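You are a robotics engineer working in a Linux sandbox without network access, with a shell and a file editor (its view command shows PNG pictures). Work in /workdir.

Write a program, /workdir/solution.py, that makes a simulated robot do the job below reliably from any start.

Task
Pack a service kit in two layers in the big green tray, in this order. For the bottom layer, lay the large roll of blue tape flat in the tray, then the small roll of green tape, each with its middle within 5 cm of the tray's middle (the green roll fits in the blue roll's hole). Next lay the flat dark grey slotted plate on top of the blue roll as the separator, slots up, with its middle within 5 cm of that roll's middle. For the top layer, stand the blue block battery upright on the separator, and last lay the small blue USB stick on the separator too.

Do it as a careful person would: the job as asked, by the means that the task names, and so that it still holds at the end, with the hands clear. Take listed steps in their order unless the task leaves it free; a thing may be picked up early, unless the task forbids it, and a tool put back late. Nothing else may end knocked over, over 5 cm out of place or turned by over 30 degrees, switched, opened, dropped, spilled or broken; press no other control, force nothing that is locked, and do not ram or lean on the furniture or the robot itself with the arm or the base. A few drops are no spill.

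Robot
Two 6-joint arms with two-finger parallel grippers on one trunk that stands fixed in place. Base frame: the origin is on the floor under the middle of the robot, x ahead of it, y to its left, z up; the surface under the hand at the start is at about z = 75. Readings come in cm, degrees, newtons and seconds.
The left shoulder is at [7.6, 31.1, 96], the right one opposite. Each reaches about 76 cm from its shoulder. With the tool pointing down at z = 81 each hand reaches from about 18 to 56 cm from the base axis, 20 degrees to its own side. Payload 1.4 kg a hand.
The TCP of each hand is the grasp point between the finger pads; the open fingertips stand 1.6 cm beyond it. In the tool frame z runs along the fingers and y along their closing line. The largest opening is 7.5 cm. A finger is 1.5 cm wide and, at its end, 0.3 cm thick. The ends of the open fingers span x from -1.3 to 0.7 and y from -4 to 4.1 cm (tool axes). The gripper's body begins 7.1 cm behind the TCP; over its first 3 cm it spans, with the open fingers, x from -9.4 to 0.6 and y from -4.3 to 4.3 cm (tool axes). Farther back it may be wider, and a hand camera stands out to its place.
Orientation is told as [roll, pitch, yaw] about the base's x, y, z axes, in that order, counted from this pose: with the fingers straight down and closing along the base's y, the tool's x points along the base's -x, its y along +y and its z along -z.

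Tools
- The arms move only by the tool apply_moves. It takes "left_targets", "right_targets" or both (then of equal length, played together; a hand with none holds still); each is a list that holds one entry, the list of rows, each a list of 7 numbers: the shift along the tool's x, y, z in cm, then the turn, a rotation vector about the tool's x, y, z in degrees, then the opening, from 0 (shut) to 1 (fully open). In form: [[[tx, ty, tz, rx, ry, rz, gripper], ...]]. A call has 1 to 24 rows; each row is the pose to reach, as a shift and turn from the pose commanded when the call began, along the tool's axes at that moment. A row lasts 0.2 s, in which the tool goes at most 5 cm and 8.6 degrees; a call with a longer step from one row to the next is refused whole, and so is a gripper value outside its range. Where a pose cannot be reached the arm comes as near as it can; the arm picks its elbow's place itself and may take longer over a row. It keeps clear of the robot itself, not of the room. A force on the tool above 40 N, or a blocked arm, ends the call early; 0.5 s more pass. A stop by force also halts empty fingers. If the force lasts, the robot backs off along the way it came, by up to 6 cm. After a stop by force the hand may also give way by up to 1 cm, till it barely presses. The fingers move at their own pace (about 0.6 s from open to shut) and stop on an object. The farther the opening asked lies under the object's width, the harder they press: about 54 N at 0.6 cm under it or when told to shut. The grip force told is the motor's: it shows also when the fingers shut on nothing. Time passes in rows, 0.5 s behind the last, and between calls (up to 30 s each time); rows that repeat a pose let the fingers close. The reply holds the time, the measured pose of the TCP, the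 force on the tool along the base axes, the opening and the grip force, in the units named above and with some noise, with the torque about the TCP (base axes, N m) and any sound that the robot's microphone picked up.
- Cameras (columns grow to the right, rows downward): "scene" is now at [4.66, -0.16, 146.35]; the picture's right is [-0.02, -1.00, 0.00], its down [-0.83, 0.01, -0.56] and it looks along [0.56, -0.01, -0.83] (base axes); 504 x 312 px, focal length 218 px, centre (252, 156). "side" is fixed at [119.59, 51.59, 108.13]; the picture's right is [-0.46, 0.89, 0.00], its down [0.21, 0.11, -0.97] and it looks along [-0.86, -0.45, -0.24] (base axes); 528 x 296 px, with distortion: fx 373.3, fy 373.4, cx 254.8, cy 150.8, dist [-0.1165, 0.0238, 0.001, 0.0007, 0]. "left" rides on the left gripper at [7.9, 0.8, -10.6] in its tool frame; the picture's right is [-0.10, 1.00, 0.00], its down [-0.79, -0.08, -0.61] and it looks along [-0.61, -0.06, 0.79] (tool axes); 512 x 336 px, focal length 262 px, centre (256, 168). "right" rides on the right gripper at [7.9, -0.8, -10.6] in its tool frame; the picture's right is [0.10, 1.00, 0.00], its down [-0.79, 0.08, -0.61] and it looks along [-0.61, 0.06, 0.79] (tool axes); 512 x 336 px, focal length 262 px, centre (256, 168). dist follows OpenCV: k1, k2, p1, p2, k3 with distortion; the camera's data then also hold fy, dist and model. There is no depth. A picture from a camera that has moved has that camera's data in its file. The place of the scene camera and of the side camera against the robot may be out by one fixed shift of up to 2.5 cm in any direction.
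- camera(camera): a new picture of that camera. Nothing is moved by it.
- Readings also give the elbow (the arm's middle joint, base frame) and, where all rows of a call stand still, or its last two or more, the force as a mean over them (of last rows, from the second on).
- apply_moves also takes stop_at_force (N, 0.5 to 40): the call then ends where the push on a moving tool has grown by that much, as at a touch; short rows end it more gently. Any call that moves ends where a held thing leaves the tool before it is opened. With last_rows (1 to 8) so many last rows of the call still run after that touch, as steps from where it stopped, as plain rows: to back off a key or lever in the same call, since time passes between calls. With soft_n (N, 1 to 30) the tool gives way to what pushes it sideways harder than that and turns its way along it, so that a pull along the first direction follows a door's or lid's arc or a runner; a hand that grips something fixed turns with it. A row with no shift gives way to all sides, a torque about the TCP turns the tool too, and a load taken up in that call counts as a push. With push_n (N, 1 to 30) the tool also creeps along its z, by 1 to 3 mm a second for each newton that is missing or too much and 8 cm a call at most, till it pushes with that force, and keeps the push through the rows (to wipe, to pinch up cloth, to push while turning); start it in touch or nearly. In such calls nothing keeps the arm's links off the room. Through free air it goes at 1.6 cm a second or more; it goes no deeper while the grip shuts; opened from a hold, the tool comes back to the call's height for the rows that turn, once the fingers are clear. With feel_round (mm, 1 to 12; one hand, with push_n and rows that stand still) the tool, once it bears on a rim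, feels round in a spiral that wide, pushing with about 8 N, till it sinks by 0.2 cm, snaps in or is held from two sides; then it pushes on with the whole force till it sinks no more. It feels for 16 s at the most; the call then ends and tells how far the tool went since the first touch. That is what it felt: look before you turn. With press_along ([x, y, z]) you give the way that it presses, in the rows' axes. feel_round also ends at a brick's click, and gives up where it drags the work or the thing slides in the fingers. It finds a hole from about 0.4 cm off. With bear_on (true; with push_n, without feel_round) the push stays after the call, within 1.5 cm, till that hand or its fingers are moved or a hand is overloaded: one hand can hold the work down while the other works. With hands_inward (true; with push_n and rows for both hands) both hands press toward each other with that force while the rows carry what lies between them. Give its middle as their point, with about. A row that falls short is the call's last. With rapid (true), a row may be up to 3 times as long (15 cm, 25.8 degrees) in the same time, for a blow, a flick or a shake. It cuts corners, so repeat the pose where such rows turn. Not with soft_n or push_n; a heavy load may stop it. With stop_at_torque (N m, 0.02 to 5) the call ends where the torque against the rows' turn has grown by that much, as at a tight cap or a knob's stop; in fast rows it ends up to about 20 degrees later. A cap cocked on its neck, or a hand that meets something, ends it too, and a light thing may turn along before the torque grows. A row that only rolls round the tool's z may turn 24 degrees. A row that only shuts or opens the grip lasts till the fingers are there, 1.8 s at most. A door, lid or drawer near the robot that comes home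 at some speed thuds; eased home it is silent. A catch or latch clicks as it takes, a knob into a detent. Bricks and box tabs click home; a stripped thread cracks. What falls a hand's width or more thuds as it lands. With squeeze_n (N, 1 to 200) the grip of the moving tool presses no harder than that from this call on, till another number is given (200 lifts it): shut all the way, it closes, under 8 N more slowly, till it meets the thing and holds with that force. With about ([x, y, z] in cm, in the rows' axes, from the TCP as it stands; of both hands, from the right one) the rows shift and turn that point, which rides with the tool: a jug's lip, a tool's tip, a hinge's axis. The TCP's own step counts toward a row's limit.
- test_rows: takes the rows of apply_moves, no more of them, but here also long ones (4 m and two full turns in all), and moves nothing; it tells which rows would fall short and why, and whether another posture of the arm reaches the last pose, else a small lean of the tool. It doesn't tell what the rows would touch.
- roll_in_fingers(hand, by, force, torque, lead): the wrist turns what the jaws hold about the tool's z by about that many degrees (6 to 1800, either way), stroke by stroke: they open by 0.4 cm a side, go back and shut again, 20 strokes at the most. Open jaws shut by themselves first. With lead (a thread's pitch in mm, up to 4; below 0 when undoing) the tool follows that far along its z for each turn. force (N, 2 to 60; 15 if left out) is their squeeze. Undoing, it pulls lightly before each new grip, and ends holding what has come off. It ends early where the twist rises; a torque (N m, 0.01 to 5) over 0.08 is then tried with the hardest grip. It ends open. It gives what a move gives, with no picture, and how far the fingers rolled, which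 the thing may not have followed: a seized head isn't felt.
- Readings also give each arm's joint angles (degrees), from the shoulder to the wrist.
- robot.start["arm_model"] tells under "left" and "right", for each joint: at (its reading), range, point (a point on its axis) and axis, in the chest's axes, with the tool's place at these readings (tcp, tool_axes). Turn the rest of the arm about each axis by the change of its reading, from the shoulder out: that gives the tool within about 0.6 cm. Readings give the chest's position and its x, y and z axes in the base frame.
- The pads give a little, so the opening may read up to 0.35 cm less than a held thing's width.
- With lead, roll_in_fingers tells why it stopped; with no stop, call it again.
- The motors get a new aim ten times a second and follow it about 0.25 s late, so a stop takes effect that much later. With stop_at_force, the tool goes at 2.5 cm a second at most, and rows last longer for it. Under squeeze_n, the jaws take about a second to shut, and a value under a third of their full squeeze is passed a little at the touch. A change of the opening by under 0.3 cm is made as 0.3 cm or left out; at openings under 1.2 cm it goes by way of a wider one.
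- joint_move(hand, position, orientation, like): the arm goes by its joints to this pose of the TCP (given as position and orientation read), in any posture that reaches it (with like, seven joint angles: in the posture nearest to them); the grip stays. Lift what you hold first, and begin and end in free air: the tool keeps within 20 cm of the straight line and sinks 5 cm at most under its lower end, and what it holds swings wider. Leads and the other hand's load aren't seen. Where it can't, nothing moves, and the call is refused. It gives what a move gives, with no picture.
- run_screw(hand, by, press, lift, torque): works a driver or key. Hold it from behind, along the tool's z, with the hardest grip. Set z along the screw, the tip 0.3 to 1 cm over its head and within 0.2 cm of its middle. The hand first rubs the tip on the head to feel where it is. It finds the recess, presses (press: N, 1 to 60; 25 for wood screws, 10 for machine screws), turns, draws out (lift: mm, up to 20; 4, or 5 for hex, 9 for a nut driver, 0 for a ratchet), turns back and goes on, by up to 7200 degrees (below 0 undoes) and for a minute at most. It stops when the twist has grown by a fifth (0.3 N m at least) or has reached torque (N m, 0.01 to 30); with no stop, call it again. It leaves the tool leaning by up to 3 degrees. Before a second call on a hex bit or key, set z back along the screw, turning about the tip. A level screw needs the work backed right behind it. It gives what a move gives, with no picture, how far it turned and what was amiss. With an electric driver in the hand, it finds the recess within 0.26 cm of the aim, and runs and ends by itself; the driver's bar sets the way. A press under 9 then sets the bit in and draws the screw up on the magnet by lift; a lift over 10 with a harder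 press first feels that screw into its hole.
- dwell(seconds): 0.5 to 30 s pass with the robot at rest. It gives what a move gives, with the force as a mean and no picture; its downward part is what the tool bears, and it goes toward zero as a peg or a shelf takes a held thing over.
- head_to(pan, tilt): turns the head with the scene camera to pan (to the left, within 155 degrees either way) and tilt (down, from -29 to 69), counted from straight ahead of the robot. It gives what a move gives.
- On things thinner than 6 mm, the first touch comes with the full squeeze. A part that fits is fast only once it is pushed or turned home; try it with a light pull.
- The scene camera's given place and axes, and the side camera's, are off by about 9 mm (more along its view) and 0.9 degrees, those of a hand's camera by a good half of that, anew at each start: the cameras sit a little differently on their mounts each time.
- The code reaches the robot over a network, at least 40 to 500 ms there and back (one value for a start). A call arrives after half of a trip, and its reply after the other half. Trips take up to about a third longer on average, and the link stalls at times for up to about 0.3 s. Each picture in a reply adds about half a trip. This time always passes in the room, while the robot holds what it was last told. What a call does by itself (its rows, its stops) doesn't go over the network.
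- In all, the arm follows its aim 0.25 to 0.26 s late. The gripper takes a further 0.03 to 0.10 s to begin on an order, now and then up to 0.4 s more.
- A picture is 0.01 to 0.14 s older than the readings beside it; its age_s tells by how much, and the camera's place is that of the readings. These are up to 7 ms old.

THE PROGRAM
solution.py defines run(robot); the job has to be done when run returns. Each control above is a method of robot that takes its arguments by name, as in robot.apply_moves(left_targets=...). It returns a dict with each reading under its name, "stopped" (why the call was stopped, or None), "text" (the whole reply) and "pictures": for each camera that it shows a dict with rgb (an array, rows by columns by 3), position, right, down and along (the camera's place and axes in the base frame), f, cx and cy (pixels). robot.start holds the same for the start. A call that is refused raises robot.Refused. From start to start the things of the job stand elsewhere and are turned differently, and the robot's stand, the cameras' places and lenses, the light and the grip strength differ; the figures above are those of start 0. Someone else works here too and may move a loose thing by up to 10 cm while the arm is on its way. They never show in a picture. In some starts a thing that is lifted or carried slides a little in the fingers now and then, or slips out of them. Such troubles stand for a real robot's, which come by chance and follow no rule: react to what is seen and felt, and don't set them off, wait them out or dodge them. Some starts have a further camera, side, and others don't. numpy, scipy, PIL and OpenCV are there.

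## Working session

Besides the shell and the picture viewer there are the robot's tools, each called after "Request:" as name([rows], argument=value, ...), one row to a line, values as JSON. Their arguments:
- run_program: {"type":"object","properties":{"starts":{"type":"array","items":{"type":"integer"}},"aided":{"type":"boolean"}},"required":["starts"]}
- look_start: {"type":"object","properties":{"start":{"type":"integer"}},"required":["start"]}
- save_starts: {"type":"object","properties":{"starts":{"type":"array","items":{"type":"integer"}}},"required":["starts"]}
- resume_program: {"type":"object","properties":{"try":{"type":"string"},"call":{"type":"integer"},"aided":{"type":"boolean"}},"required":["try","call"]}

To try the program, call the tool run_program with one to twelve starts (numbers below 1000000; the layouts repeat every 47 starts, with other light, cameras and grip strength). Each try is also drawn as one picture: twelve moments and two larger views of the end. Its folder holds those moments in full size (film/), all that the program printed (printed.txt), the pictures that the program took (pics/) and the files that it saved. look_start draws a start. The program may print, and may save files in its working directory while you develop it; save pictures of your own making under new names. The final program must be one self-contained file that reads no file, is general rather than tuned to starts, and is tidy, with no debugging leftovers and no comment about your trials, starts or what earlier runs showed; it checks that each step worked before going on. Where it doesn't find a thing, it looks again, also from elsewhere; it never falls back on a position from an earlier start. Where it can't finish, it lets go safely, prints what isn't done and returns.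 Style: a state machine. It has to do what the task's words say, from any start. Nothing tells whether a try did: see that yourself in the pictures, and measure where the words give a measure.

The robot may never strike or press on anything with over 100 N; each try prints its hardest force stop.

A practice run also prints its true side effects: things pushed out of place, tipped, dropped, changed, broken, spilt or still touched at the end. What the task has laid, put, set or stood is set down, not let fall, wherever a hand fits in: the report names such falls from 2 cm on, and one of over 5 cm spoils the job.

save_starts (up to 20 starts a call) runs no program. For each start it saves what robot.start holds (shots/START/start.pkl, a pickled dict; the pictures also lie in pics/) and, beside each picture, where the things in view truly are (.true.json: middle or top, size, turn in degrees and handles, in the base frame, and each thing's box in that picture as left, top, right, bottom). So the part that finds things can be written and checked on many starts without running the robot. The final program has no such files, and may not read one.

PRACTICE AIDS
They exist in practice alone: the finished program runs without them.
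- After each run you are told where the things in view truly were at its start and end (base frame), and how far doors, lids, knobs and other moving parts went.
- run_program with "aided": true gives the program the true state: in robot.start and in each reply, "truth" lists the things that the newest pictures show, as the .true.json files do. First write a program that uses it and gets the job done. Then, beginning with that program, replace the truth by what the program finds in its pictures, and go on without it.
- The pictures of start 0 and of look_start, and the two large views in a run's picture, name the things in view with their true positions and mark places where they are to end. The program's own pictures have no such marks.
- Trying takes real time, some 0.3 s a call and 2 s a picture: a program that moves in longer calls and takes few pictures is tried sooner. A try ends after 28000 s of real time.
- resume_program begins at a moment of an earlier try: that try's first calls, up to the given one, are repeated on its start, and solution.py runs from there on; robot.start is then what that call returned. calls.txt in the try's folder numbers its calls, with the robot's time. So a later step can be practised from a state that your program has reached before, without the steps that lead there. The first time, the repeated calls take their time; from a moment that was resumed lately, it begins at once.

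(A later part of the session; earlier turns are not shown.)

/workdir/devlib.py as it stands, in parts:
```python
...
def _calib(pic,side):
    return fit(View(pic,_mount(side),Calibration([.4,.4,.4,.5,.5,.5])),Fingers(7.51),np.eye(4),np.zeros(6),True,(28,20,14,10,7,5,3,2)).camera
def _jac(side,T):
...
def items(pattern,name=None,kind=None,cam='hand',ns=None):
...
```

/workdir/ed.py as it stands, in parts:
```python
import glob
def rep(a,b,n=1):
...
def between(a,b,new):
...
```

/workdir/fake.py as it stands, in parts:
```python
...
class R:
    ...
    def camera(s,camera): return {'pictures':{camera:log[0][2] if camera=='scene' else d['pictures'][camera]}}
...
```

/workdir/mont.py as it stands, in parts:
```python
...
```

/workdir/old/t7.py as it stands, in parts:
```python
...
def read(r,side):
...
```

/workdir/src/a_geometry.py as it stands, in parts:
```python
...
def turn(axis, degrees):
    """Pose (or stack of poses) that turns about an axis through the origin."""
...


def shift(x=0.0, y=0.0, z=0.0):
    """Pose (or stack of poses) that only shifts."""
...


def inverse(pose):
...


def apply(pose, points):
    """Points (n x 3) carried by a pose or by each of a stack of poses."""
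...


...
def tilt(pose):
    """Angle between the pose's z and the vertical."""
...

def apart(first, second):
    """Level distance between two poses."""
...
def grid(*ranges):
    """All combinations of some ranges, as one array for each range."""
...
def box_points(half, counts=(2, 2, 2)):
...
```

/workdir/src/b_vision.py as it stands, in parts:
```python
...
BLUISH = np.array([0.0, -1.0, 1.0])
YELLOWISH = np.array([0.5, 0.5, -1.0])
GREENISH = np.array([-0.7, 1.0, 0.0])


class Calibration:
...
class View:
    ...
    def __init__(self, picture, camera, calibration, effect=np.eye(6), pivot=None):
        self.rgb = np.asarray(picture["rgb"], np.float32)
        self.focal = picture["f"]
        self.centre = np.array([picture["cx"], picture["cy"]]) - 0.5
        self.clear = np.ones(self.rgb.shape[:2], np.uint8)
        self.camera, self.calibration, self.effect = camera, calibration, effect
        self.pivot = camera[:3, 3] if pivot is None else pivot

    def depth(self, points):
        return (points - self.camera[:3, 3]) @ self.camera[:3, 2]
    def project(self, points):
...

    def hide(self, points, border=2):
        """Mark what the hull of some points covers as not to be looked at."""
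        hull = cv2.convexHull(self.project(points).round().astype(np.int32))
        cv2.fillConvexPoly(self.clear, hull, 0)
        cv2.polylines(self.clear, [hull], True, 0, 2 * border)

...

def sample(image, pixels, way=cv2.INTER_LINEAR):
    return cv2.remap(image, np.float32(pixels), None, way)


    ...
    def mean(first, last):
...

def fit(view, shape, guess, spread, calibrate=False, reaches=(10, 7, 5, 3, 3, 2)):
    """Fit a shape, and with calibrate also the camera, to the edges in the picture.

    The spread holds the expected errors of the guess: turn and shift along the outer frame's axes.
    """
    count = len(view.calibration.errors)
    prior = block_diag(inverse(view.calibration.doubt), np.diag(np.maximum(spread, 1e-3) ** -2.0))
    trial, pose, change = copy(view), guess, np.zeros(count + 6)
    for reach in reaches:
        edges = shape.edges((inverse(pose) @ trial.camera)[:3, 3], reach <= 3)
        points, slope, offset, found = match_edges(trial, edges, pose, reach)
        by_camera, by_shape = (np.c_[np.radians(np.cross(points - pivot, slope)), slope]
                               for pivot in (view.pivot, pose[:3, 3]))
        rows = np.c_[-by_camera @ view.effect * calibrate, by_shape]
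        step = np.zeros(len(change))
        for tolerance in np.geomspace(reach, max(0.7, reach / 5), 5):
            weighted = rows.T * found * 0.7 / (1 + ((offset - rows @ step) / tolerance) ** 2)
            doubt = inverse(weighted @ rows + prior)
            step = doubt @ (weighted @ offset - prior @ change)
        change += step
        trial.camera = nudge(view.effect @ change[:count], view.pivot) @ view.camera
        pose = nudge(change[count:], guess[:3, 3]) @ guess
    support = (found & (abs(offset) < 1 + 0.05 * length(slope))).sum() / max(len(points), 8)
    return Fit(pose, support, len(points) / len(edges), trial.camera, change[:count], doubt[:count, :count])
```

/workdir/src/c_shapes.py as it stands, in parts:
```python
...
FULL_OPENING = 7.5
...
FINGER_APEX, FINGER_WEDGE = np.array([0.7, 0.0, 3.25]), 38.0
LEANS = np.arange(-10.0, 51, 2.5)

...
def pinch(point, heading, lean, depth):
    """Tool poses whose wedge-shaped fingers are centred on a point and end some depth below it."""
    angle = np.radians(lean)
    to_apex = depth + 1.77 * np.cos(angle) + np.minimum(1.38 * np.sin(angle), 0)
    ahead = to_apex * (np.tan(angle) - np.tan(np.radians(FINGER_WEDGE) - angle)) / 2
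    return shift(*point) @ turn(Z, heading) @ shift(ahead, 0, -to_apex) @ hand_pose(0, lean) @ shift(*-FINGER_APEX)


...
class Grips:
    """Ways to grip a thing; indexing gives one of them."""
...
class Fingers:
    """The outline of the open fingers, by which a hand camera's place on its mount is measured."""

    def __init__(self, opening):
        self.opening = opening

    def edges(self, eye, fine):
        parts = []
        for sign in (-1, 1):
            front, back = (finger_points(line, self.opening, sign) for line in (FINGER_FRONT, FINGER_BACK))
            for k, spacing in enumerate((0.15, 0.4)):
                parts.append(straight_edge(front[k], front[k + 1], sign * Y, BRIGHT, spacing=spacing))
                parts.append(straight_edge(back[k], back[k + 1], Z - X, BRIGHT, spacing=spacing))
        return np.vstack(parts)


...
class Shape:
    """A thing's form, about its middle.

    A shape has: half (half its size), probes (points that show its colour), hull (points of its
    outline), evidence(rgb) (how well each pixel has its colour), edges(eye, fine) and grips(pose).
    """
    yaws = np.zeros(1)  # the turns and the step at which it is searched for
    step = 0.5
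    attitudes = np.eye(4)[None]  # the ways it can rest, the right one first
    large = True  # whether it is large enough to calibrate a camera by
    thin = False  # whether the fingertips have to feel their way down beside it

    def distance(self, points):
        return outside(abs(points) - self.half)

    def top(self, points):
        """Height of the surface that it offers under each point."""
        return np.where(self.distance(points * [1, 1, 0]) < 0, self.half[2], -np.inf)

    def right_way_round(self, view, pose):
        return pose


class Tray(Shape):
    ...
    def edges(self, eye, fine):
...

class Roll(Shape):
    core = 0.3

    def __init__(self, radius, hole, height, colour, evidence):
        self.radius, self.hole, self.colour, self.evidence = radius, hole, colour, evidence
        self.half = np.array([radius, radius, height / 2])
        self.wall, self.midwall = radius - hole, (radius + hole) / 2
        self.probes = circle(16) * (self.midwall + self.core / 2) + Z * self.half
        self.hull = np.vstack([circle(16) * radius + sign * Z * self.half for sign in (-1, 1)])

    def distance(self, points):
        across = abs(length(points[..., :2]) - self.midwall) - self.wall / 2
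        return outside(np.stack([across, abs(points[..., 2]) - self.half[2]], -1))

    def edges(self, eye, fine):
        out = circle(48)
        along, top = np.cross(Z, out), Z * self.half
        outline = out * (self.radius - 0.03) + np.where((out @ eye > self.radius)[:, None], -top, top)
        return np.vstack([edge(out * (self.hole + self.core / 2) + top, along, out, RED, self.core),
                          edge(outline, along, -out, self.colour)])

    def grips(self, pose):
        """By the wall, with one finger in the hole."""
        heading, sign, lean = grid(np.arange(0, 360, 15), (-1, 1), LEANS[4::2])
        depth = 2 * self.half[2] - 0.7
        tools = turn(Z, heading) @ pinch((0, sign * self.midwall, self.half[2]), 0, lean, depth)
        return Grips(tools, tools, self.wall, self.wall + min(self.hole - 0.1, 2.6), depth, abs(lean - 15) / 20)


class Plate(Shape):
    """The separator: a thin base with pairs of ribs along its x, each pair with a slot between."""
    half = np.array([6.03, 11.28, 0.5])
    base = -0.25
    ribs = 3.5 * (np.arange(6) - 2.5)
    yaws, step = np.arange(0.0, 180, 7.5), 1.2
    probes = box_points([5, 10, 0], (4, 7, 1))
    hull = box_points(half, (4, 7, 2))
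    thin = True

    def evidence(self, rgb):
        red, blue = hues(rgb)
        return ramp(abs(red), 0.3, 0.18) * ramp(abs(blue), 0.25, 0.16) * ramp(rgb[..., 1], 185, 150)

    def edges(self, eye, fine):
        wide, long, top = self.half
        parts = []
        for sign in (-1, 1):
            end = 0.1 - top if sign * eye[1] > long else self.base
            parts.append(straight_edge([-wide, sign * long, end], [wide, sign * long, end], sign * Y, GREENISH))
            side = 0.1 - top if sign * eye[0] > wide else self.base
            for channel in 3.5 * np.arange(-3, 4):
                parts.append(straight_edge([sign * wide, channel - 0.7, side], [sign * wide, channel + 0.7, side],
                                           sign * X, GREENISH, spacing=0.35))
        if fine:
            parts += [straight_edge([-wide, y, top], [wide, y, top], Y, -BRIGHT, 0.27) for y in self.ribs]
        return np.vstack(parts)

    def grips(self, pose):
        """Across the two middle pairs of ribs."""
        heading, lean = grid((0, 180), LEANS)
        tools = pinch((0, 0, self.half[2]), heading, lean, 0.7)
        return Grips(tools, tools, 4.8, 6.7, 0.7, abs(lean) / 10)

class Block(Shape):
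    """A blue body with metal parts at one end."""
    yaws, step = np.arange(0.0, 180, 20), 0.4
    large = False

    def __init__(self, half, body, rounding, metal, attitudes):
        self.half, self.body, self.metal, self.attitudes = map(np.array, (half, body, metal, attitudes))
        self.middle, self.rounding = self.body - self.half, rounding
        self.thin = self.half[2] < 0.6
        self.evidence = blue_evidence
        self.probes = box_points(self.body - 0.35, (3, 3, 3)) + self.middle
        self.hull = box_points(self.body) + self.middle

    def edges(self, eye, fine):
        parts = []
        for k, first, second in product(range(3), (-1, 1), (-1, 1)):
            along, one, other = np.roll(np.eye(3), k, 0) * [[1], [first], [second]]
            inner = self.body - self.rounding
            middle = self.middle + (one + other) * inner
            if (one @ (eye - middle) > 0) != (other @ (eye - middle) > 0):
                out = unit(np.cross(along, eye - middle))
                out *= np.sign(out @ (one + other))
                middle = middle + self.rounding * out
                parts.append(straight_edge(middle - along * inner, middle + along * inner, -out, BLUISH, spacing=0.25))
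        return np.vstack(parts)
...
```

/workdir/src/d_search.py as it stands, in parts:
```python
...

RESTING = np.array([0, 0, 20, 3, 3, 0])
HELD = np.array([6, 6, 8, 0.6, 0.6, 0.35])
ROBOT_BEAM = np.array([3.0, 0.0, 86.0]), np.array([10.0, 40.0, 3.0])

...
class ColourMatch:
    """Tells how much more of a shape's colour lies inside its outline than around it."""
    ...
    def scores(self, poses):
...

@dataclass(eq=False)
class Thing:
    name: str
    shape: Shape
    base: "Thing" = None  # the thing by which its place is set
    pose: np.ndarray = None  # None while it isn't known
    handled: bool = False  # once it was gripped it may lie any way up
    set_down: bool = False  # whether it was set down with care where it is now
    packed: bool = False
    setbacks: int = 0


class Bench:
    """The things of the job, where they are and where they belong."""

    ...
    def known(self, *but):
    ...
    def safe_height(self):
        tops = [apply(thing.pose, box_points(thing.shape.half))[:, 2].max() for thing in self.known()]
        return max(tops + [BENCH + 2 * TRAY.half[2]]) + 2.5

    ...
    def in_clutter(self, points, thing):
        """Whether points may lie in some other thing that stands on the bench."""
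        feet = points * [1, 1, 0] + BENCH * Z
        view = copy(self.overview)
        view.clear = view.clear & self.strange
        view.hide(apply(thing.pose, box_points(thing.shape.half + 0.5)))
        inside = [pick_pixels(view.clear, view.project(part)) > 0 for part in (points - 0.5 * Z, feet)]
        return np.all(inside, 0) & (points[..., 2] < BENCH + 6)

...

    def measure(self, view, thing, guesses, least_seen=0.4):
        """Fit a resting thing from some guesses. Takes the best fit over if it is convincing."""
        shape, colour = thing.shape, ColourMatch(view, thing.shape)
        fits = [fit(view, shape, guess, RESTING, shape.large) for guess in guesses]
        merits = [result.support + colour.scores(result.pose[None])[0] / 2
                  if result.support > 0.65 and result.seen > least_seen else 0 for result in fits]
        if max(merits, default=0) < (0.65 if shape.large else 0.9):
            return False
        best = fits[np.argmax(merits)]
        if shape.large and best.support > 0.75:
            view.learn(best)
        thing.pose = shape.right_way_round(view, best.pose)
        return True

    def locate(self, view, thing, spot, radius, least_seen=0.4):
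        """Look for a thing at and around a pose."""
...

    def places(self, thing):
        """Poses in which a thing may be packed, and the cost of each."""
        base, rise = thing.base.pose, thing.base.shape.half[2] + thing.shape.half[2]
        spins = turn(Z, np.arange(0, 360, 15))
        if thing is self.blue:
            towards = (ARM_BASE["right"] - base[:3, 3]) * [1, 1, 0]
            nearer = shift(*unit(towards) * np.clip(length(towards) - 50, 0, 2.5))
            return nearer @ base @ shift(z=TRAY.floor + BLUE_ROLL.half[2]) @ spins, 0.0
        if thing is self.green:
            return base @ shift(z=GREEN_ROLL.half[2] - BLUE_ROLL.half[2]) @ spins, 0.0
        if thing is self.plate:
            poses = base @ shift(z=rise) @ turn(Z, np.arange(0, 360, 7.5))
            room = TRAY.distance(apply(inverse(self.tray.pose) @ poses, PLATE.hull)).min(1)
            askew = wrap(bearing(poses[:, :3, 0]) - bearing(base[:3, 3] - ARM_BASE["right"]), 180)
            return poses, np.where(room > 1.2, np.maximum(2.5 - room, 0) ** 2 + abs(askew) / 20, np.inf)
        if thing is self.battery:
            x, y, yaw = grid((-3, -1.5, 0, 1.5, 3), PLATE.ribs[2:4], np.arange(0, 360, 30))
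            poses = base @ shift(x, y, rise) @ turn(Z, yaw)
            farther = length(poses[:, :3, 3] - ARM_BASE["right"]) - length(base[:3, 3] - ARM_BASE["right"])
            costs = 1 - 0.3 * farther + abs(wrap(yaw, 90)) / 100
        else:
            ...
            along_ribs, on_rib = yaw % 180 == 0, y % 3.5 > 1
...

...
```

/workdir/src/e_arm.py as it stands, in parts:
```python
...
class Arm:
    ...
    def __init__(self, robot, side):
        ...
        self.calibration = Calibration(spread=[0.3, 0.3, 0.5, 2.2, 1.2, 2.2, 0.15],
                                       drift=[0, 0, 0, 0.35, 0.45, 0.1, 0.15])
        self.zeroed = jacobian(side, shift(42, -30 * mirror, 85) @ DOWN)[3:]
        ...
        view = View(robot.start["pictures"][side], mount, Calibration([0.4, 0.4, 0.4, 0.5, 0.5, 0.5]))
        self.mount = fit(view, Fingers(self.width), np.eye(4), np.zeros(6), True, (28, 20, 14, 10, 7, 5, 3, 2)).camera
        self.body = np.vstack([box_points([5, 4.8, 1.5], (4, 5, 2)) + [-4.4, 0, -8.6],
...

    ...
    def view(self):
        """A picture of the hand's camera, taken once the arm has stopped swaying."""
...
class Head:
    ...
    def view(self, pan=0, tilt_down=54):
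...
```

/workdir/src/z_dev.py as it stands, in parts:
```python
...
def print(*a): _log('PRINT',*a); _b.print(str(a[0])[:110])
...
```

View /workdir/v/a.png

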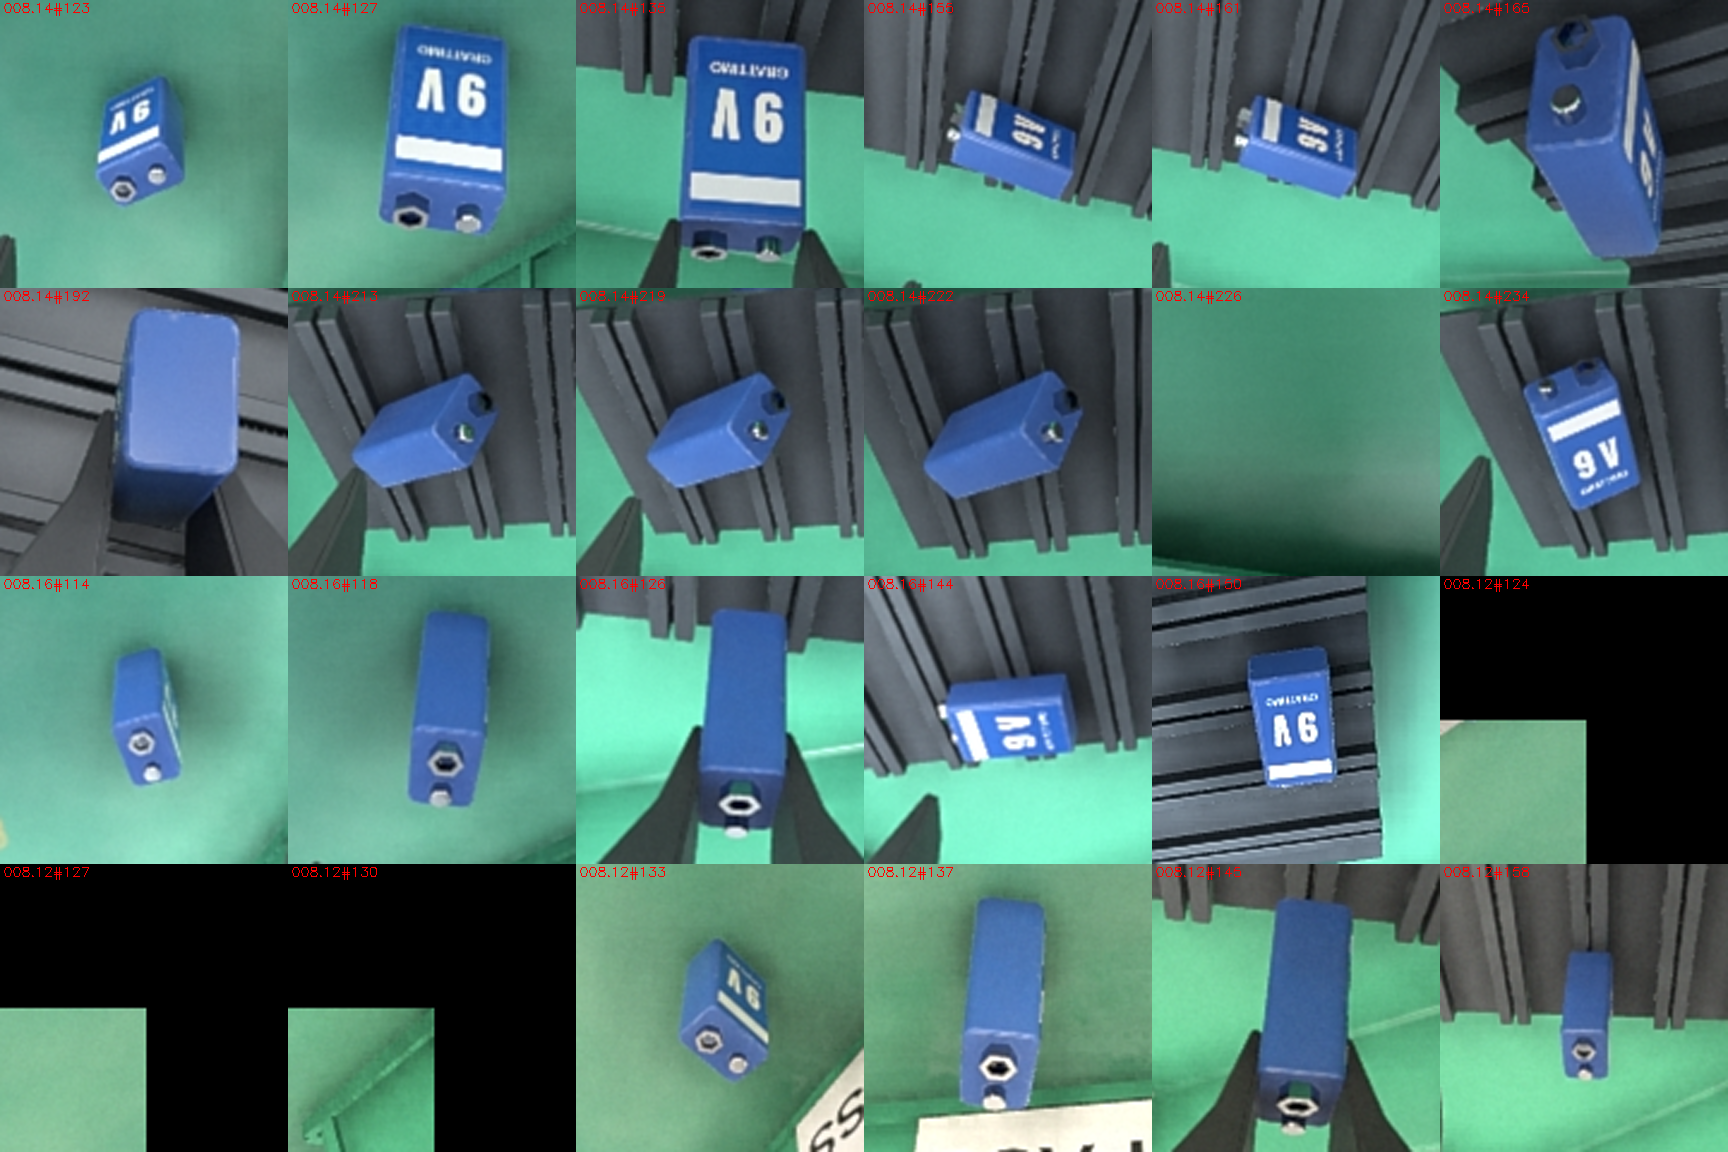

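```bash
cd /workdir && cp -r src old/src_008 && python3 - <<'E'
from ed import *
# ---- vision
rep('''        self.pivot = camera[:3, 3] if pivot is None else pivot
''','''        self.pivot = camera[:3, 3] if pivot is None else pivot
        self.doubt = calibration.doubt + calibration.drift
''')
between('    def hide(self','def sample(','''    def covered(self, points, border=2):
        """The pixels that the hull of some points covers."""
        hull = cv2.convexHull(self.project(points).round().astype(np.int32))
        return cv2.polylines(cv2.fillConvexPoly(np.zeros_like(self.clear), hull, 1), [hull], True, 1, 2 * border) > 0

    def hide(self, points, border=2):
        self.clear[self.covered(points, border)] = 0

    def learn(self, result):
        """Take over what a trusted fit tells about the camera."""
        self.camera = result.camera
        self.calibration.errors += result.errors
        self.calibration.doubt = self.doubt = result.doubt


''')
between('def fit(view','        edges = shape.edges((inverse(pose) @ trial','''def fit(view, shape, guess, spread, calibrate=True):
    """Fit a shape, and with calibrate also the camera, to the edges in the picture.

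    The spread holds the expected errors of the guess: turn and shift along the outer frame's axes.
    """
    count = len(view.doubt)
    prior = block_diag(inverse(view.doubt), np.diag(np.maximum(spread, 1e-3) ** -2.0))
    trial, pose, change = copy(view), guess, np.zeros(count + 6)
    widest = max(10, 1.2 * shape.step * view.focal / view.depth(guess[:3, 3]))
    for reach in REACHES[REACHES <= widest]:
''')
rep('''GREENISH = np.array([-0.7, 1.0, 0.0])
''','''GREENISH = np.array([-0.7, 1.0, 0.0])
REACHES = np.array([28, 20, 14, 10, 7, 5, 3, 3, 2])  # how many pixels away an edge is sought, round by round
''')
rep('np.zeros(6), True, (28, 20, 14, 10, 7, 5, 3, 2)).camera','np.zeros(6)).camera')
rep('''on its mount is measured."""
''','''on its mount is measured."""
    step = 1.5
''')
rep('drift=[0, 0, 0, 0.35, 0.45, 0.1, 0.15]','drift=[0, 0, 0, 0.35, 0.45, 0.1, 0.3]')
# ---- shapes
rep('''    large = True  # whether it is large enough to calibrate a camera by
''','''    symmetries = turn(Z, np.array([0, 180]))
    large = True  # whether the head's camera can measure it, and other things can lie on it
''')
rep('''class Roll(Shape):
    core = 0.3
''','''class Roll(Shape):
    core = 0.3
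    symmetries = turn(Z, np.arange(360))
''')
between('class Block(Shape)','    def edges(self, eye, fine):\n        parts = []\n        for k, first','''class Block(Shape):
    """A blue body with rounded edges and with metal parts at one end."""
    yaws, step = np.arange(0.0, 180, 20), 0.4
    large = False

    def __init__(self):
        self.middle = self.body - self.half
        self.evidence = blue_evidence
        self.probes = box_points(self.body - 0.35, (3, 3, 3)) + self.middle
        self.hull = box_points(self.body) + self.middle

    def both_ways(self, pose):
        """A lying pose, and the one with the body in the same place and the metal at its other end."""
        up = np.eye(3)[abs(pose[2, :3]).argmax()]
        return pose @ shift(*self.middle) @ turn(up, np.array([0, 180])) @ shift(*-self.middle)

''')
between('''    def right_way_round(self, view, pose):
        """The pose or its half''',None,'''    def grips(self, pose):
        """Across two upright faces, if need be off the middle or askew, so that closing turns it square."""
        rest = SQUARE_TURNS[(SQUARE_TURNS[:, 2, :3] @ pose[2, :3]).argmax()]
        half = abs(rest[:3, :3]) @ self.half
        heading, skew, lean, play, off = grid((0, 90, 180, 270), np.arange(-48, 49, 12), LEANS, (1.3, 2.6), (-1, 0, 1))
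        across, along = (np.where(heading % 180, half[k], half[1 - k]) for k in (0, 1))
        opening = 2 * (across * np.cos(np.radians(skew)) + along * np.sin(np.radians(abs(skew)))) + play
        depth = 2 * half[2] if self.thin else min(2 * half[2] - 0.4, 2.8)
        ahead = turn(Z, heading)[:, :3, 0]
        points = Z * half + ahead * (off + ahead @ rest[:3, :3] @ self.middle)[:, None]
        approach, hold = (inverse(rest) @ pinch(points.T, way, lean, depth) for way in (heading + skew, heading))
        limit = 0.7 * np.degrees(np.arctan2(along, across)) + 2
        cost = abs(lean - 15) / 20 + 2.5 * (skew / limit) ** 2 + (play < 2) + 0.4 * across + 0.7 * abs(off)
        grips = Grips(approach, hold, 2 * across, np.minimum(opening, FULL_OPENING), depth, cost)
        return grips[(abs(skew) < limit) & (abs(off) < along - 0.7)]


class Battery(Block):
    half, body, rounding = np.array([1.3, 0.85, 2.4]), np.array([1.3, 0.85, 2.28]), 0.18
    attitudes = np.array([np.eye(4), turn(X, 90), turn(Y, 90)])

    def right_way_round(self, view, pose):
        """When it lies, the end that faces the camera is plain unless it has the terminals."""
        if tilt(pose) < 45:
            return pose
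        facing, averted = sorted(self.both_ways(pose), key=lambda way: -(inverse(way) @ view.camera)[2, 3])
        end = box_points([0.9, 0.4, 0], (7, 3, 1)) + self.middle + Z * self.body
        blue = sample(view.rgb, view.project(apply(facing[None], end))) @ BLUISH
        return facing if blue.std() > 0.18 * blue.mean() else averted


class Stick(Block):
    half, body, rounding = np.array([2.9, 0.88, 0.45]), np.array([2.2, 0.88, 0.45]), 0.35
    symmetries = np.eye(4)[None]
    thin = True

    def right_way_round(self, view, pose):
        """The plug is at the end where the picture is paler."""
        poses, plug = self.both_ways(pose), box_points([0.5, 0.45, 0], (5, 5, 1)) + [2.25, 0, 0.22]
        colours = sample(view.rgb, view.project(apply(poses, plug)))
        return poses[(2 * colours.min(2) - colours.max(2)).sum(1).argmax()]


SQUARE_TURNS = turn(Rotation.create_group("O").as_rotvec(degrees=True), 1.0)
TRAY, PLATE, BATTERY, STICK = Tray(), Plate(), Battery(), Stick()
BLUE_ROLL = Roll(5.6, 3.8, 2.5, BLUISH, blue_evidence)
GREEN_ROLL = Roll(3.1, 1.7, 1.9, YELLOWISH, lime_evidence)
''')
rep('LEANS = np.arange(-10.0, 51, 2.5)','LEANS = np.r_[-35:40:5, 40:66:2.5]')
rep('(-1, 1), LEANS[4::2])','(-1, 1), LEANS)')
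rep('''    ahead = to_apex * (np.tan(angle) - np.tan(np.radians(FINGER_WEDGE) - angle)) / 2
''','''    ahead = to_apex * np.tan(np.radians(np.clip([lean, lean - FINGER_WEDGE], -55, 55))).mean(0)
''')
# ---- search
rep('''RESTING = np.array([0, 0, 20, 3, 3, 0])
HELD = np.array([6, 6, 8, 0.6, 0.6, 0.35])
''','''# How far a guess may be off: the turn about x, y and z, and the shift along them.
RESTING, TUMBLED = np.array([0, 0, 20, 3, 3, 0]), np.array([15, 15, 20, 3, 3, 2])
GRIPPED, SLID = np.array([1.2, 1.2, 3, 0.4, 0.4, 0.2]), np.array([8, 8, 8, 0.7, 0.7, 0.5])
''')
rep('''@dataclass(eq=False)
class Thing:''','''def best_fit(view, shape, trials, least_merit, least_seen, calibrate):
    """The most convincing fit, or None. A trial is a guess, its spread and a handicap."""
    colour, best = ColourMatch(view, shape), None
    for guess, spread, handicap in trials:
        result = fit(view, shape, guess, spread, calibrate)
        surprise = result.errors @ inverse(view.doubt) @ result.errors
        merit = result.support + colour.scores(result.pose[None])[0] / 2 - surprise / 100 - handicap
        if merit > least_merit and result.support > 0.65 and result.seen > least_seen:
            best, least_merit = result, merit
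    return best


@dataclass(eq=False)
class Thing:''')
between('    def measure(','    def places(','''    def locate(self, view, thing, spot, radius, least_seen=0.4, count=6):
        """Look for a thing at and around a pose. Where it is found, its pose is taken over."""
        shape, guesses = thing.shape, self.guesses(view, thing, spot, radius, count) + [spot]
        trials = [(guess, RESTING, 0) for guess in guesses]
        if thing.handled:
            trials += [(guess, TUMBLED, 0.12) for guess in guesses]
        found = best_fit(view, shape, trials, 0.65 if shape.large else 1.1, least_seen, calibrate=True)
        if found:
            view.learn(found)
            poses = shape.right_way_round(view, found.pose) @ shape.symmetries
            thing.pose = poses[(poses[:, :3, :3] * spot[:3, :3]).sum((1, 2)).argmax()]
        return bool(found)

    def mask(self, view, thing):
        """Hide what shows of the packed things that another might be mistaken for."""
        for other in self.known(thing):
            if other.packed and not other.shape.large:
                view.hide(other.corners(0.3))
        if self.plate.packed and not thing.shape.large:
            view.clear[view.covered(apply(self.blue.pose, BLUE_ROLL.hull)) & ~view.covered(self.plate.corners())] = 0
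        return view

''')
rep('''    setbacks: int = 0
''','''    setbacks: int = 0

    def corners(self, margin=0.0):
        return apply(self.pose, box_points(self.shape.half + margin))
''')
rep('apply(thing.pose, box_points(thing.shape.half))','thing.corners()',0)
rep('apply(thing.pose, box_points(thing.shape.half + 0.5))','thing.corners(0.5)')
E
sed -i 's/,True,(28,20,14,10,7,5,3,2)//; s/c.doubt=e\[.doubt.\]; c.drift\*=0/c.doubt=e["doubt"].copy(); c.drift*=0; c.doubt[-1,-1]+=.07*(len(c.doubt)==7 and d<"runs\/009")/' devlib.py
cat > t12.py <<'E'
import sys
exec(open('devlib.py').read())
_bf=best_fit; last=[None]
def best_fit(view,shape,trials,lm,ls,calibrate):
    r=_bf(view,shape,trials,.3,ls,calibrate)
    if r is None: last[0]=None; return None
    su=r.errors@inverse(view.doubt)@r.errors; c=ColourMatch(view,shape).scores(r.pose[None])[0]; m=r.support+c/2-su/100
    last[0]=(r.support,r.seen,c,su,m,r.pose); return r if m>lm else None
import collections; S=collections.defaultdict(list)
for e in items(sys.argv[1],None,'rest'):
    v,b,th=e['view'],e['bench'],e['thing']; spot=e['guesses'][-1]; d=v.depth(spot[:3,3]); b.mask(v,th); t0=time.time()
    near=d<19
    ok=b.locate(v,th,spot,2.5 if near else 14,.15 if near else .4); L=last[0]
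    vis=apart(spot,e['true'])<(2.5 if near else 6); good=L is not None and apart(L[5],e['true'])<2
    if good and ok: S[e['name'],near].append([*L[:5],apart(th.pose,e['true']),tilt(th.pose),time.time()-t0])
    if (vis and not (ok and good)) or (L and not good and L[4]>.9) or (ok and (tilt(th.pose)>.1 or apart(th.pose,e['true'])>1)):
        print(e['tag'],e['name'],'vis',vis,'ok',ok,'good',good,np.array(L[:5]) if L else None,((th.pose-e['true'])[:3,3],round(tilt(th.pose)),e['truth'][e['name']].get('tilt')) if ok else '')
for k,a in S.items(): a=np.array(a); print(k,len(a),'\n  min',a.min(0),'med',np.median(a,0),'max',a.max(0))
E
time python3 t12.py '008_*'
```

```text
008.0#65 green roll vis True ok True good True [0.88 1.   0.97 1.53 1.35] (array([-0.11, -0.06, -0.01]), 0, 0)
008.0#106 slotted plate vis True ok True good True [0.98 1.   0.93 1.05 1.43] (array([-0.23,  0.56,  0.45]), 1, 0)
008.0#147 battery vis True ok True good True [1.   1.   0.99 0.16 1.49] (array([-0.35,  0.01,  0.03]), 1, 0)
008.1#33 blue roll vis True ok True good True [1.   0.99 0.99 0.58 1.49] (array([ 0.32, -0.53,  0.25]), 0, 0)
008.1#114 slotted plate vis True ok True good True [0.98 0.98 0.91 4.37 1.39] (array([0.44, 0.55, 0.3 ]), 1, 0)
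008.1#233 USB stick vis True ok False good False None 
008.1#237 USB stick vis False ok True good False [1.   0.48 0.49 0.01 1.25] (array([-27.7 ,  25.63,   0.45]), 0, 0)
008.1#244 USB stick vis False ok False good False [0.79 0.93 0.43 0.12 1.01] 
008.1#248 USB stick vis True ok False good False None 
008.10#32 blue roll vis True ok True good True [1.   1.   0.99 0.32 1.49] (array([ 0.41, -0.21,  0.18]), 0, 0)
008.10#104 slotted plate vis True ok True good True [0.99 0.98 0.88 0.67 1.42] (array([-0.13,  0.22,  0.38]), 0, 0)
008.10#121 slotted plate vis True ok True good True [0.99 0.62 0.57 0.05 1.28] (array([-0.18,  0.35,  0.38]), 0, 0)
008.10#141 battery vis True ok True good True [1.   1.   0.88 0.89 1.43] (array([-0.29,  0.18,  0.35]), 1, 0)
008.10#152 USB stick vis False ok False good False [0.76 1.   0.57 0.05 1.05] 
008.10#174 slotted plate vis True ok True good True [0.9  0.82 0.66 0.07 1.23] (array([-0.12,  0.42,  0.38]), 0, 0)
008.11#33 blue roll vis True ok True good True [1.   1.   1.   0.16 1.5 ] (array([ 0.08, -0.09,  0.05]), 0, 0)
008.11#134 slotted plate vis True ok True good True [0.99 1.   0.94 0.5  1.46] (array([-0.02,  0.29,  0.52]), 1, 0)
008.11#172 USB stick vis False ok False good False [0.71 0.9  0.51 0.09 0.97] 
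008.12#158 battery vis True ok True good True [1.   1.   0.95 0.05 1.48] (array([ 0.11,  0.29, -0.02]), 0, 0)
008.12#194 USB stick vis False ok False good False [0.74 1.   0.45 0.86 0.96] 
008.12#220 USB stick vis False ok False good False [0.67 1.   0.53 0.14 0.93] 
008.13#31 blue roll vis True ok True good True [1.   1.   0.99 0.48 1.49] (array([-0.04, -0.44,  0.26]), 0, 0)
008.13#103 slotted plate vis True ok True good True [0.97 1.   0.94 2.03 1.42] (array([ 0.33, -0.05,  0.21]), 0, 0)
008.13#121 slotted plate vis True ok True good True [0.98 0.62 0.57 1.12 1.26] (array([0.22, 0.31, 0.21]), 0, 0)
008.13#176 USB stick vis True ok True good True [1.   1.   0.87 1.08 1.42] (array([0.3 , 0.01, 0.24]), 0, 0)
008.14#34 blue roll vis True ok True good True [1.   1.   1.   0.25 1.5 ] (array([-0.12, -0.22,  0.34]), 0, 0)
008.14#118 slotted plate vis True ok True good True [0.98 1.   0.95 0.35 1.45] (array([ 0.02, -0.25,  0.25]), 0, 0)
008.14#155 battery vis True ok True good True [0.98 1.   0.89 0.22 1.43] (array([0.09, 0.13, 0.  ]), 90, 90)
008.14#161 battery vis True ok True good True [0.94 1.   0.88 0.2  1.37] (array([0.18, 0.15, 0.  ]), 90, 90)
008.14#165 battery vis True ok True good True [0.97 1.   0.88 1.38 1.39] (array([-0.24, -0.02,  0.  ]), 90, 90)
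008.14#192 slotted plate vis True ok False good False None 
008.14#213 battery vis True ok True good True [0.98 0.94 0.94 0.   1.46] (array([-0.03, -0.35,  0.14]), 74, 73)
008.14#219 battery vis True ok True good True [1.   1.   0.97 0.03 1.49] (array([-0.08, -0.14,  0.05]), 75, 73)
008.14#222 battery vis True ok True good True [0.98 1.   0.93 0.   1.45] (array([ 0.13, -0.23,  0.1 ]), 74, 73)
008.14#226 battery vis True ok False good False None 
008.14#234 battery vis True ok True good True [1.   1.   0.89 0.   1.44] (array([-0.3 , -0.12,  0.36]), 88, 90)
008.15#42 blue roll vis True ok True good True [1.   0.99 0.98 0.27 1.49] (array([-0.14, -0.39, -0.02]), 0, 0)
008.15#128 slotted plate vis True ok True good True [0.77 0.75 0.67 1.32 1.09] (array([ 0.98, -0.42, -0.  ]), 0, 0)
008.15#133 slotted plate vis True ok True good True [0.77 0.53 0.5  0.29 1.02] (array([ 1.07, -0.55,  0.  ]), 0, 0)
008.15#178 slotted plate vis True ok True good True [1.   0.84 0.72 1.9  1.34] (array([ 1.01, -0.65, -0.  ]), 0, 0)
008.15#183 slotted plate vis True ok True good True [0.99 0.6  0.65 0.13 1.31] (array([ 1.08, -0.7 ,  0.  ]), 0, 0)
008.15#226 slotted plate vis True ok True good True [0.85 0.72 0.71 0.19 1.2 ] (array([ 1.74, -0.81,  0.  ]), 0, 0)
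008.15#231 slotted plate vis True ok True good True [0.93 0.55 0.6  0.46 1.22] (array([ 1.01, -1.07,  0.  ]), 0, 0)
008.16#34 blue roll vis True ok True good True [0.99 1.   0.99 0.31 1.48] (array([-0.06, -0.26,  0.06]), 0, 0)
008.16#72 green roll vis True ok True good True [0.75 1.   0.51 0.34 1.  ] (array([ 0.15, -0.02,  0.02]), 1, 0)
008.16#109 slotted plate vis True ok True good True [0.96 0.94 0.91 0.16 1.42] (array([ 0.04, -0.32,  0.37]), 0, 0)
008.16#144 battery vis True ok True good True [0.95 1.   0.69 0.1  1.29] (array([-0.17, -0.18, -0.05]), 90, 90)
008.16#150 battery vis True ok True good True [1.   1.   0.7  0.03 1.35] (array([-0.  , -0.15, -0.05]), 90, 90)
008.7#31 blue roll vis True ok True good True [0.99 1.   1.   0.48 1.48] (array([ 0.31, -0.53,  0.22]), 0, 0)
008.7#75 green roll vis True ok True good True [0.84 1.   0.99 1.37 1.33] (array([ 0.32, -0.33, -0.02]), 0, 0)
008.7#115 slotted plate vis True ok True good True [0.98 0.99 0.92 0.35 1.44] (array([0.05, 0.44, 0.24]), 1, 0)
008.7#162 battery vis True ok True good True [1.   1.   0.89 0.46 1.44] (array([-0.15,  0.37,  0.28]), 1, 0)
008.7#186 slotted plate vis True ok True good True [0.98 0.85 0.78 0.01 1.37] (array([-0.03,  0.46,  0.24]), 1, 0)
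008.8#38 blue roll vis True ok True good True [1.   1.   0.99 0.09 1.5 ] (array([ 0.03, -0.19,  0.11]), 0, 0)
008.9#110 slotted plate vis True ok True good True [0.98 0.99 0.94 0.81 1.44] (array([0.04, 0.1 , 0.14]), 0, 0)
('blue roll', np.False_) 25 
  min [0.99 0.88 0.   0.09 0.96 0.04 0.   0.02] med [1.   1.   0.99 0.48 1.49 0.27 0.   0.06] max [1.   1.   1.   3.95 1.5  0.61 0.48 0.13]
('blue roll', np.True_) 24 
  min [0.98 0.49 0.48 0.02 1.24 0.1  0.   0.02] med [1.   0.73 0.75 0.3  1.37 0.24 0.   0.03] max [1.   0.92 0.93 1.43 1.46 0.66 0.   0.04]
('green roll', np.False_) 26 
  min [0.75 1.   0.44 0.01 1.   0.05 0.   0.02] med [0.95 1.   0.97 0.26 1.35 0.14 0.   0.04] max [1.   1.   1.   1.53 1.49 0.47 0.54 0.09]
('green roll', np.True_) 12 
  min [0.96 0.92 0.34 0.02 1.17 0.05 0.   0.02] med [1.   0.95 0.89 0.1  1.44 0.11 0.   0.02] max [1.   0.97 0.99 0.29 1.49 0.25 0.   0.03]
('slotted plate', np.False_) 31 
  min [0.77 0.53 0.5  0.04 1.02 0.09 0.   0.14] med [0.99 0.95 0.88 0.89 1.42 0.32 0.   0.23] max [1.   1.   0.99 4.37 1.46 1.92 1.02 0.36]
('slotted plate', np.True_) 29 
  min [0.89 0.46 0.37 0.01 1.13 0.06 0.   0.13] med [0.98 0.75 0.63 0.18 1.28 0.3  0.   0.24] max [0.99 0.9  0.78 3.95 1.37 0.53 0.51 0.3 ]
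('battery', np.False_) 29 
  min [0.87 0.69 0.54 0.   1.23 0.03 0.   0.1 ] med [1.   1.   0.88 0.2  1.43 0.21 0.   0.21] max [ 1.    1.    1.    1.92  1.5   0.4  90.    0.27]
('battery', np.True_) 12 
  min [0.95 0.9  0.72 0.06 1.32 0.1  0.   0.07] med [1.   1.   0.84 0.49 1.41 0.21 0.   0.07] max [ 1.    1.    1.    4.55  1.5   0.51 90.    0.17]
('USB stick', np.False_) 25 
  min [0.93 0.9  0.73 0.03 1.36 0.03 0.   0.09] med [1.   1.   0.88 0.54 1.43 0.27 0.   0.1 ] max [1.   1.   0.97 1.33 1.48 0.76 0.12 0.17]
('USB stick', np.True_) 18 
  min [0.88 0.95 0.49 0.03 1.14 0.09 0.   0.05] med [0.93 1.   0.86 0.6  1.35 0.33 0.   0.07] max [1.   1.   1.   3.27 1.5  0.72 0.   0.08]
real	0m32.619s
user	0m32.232s
sys	0m0.515s
```

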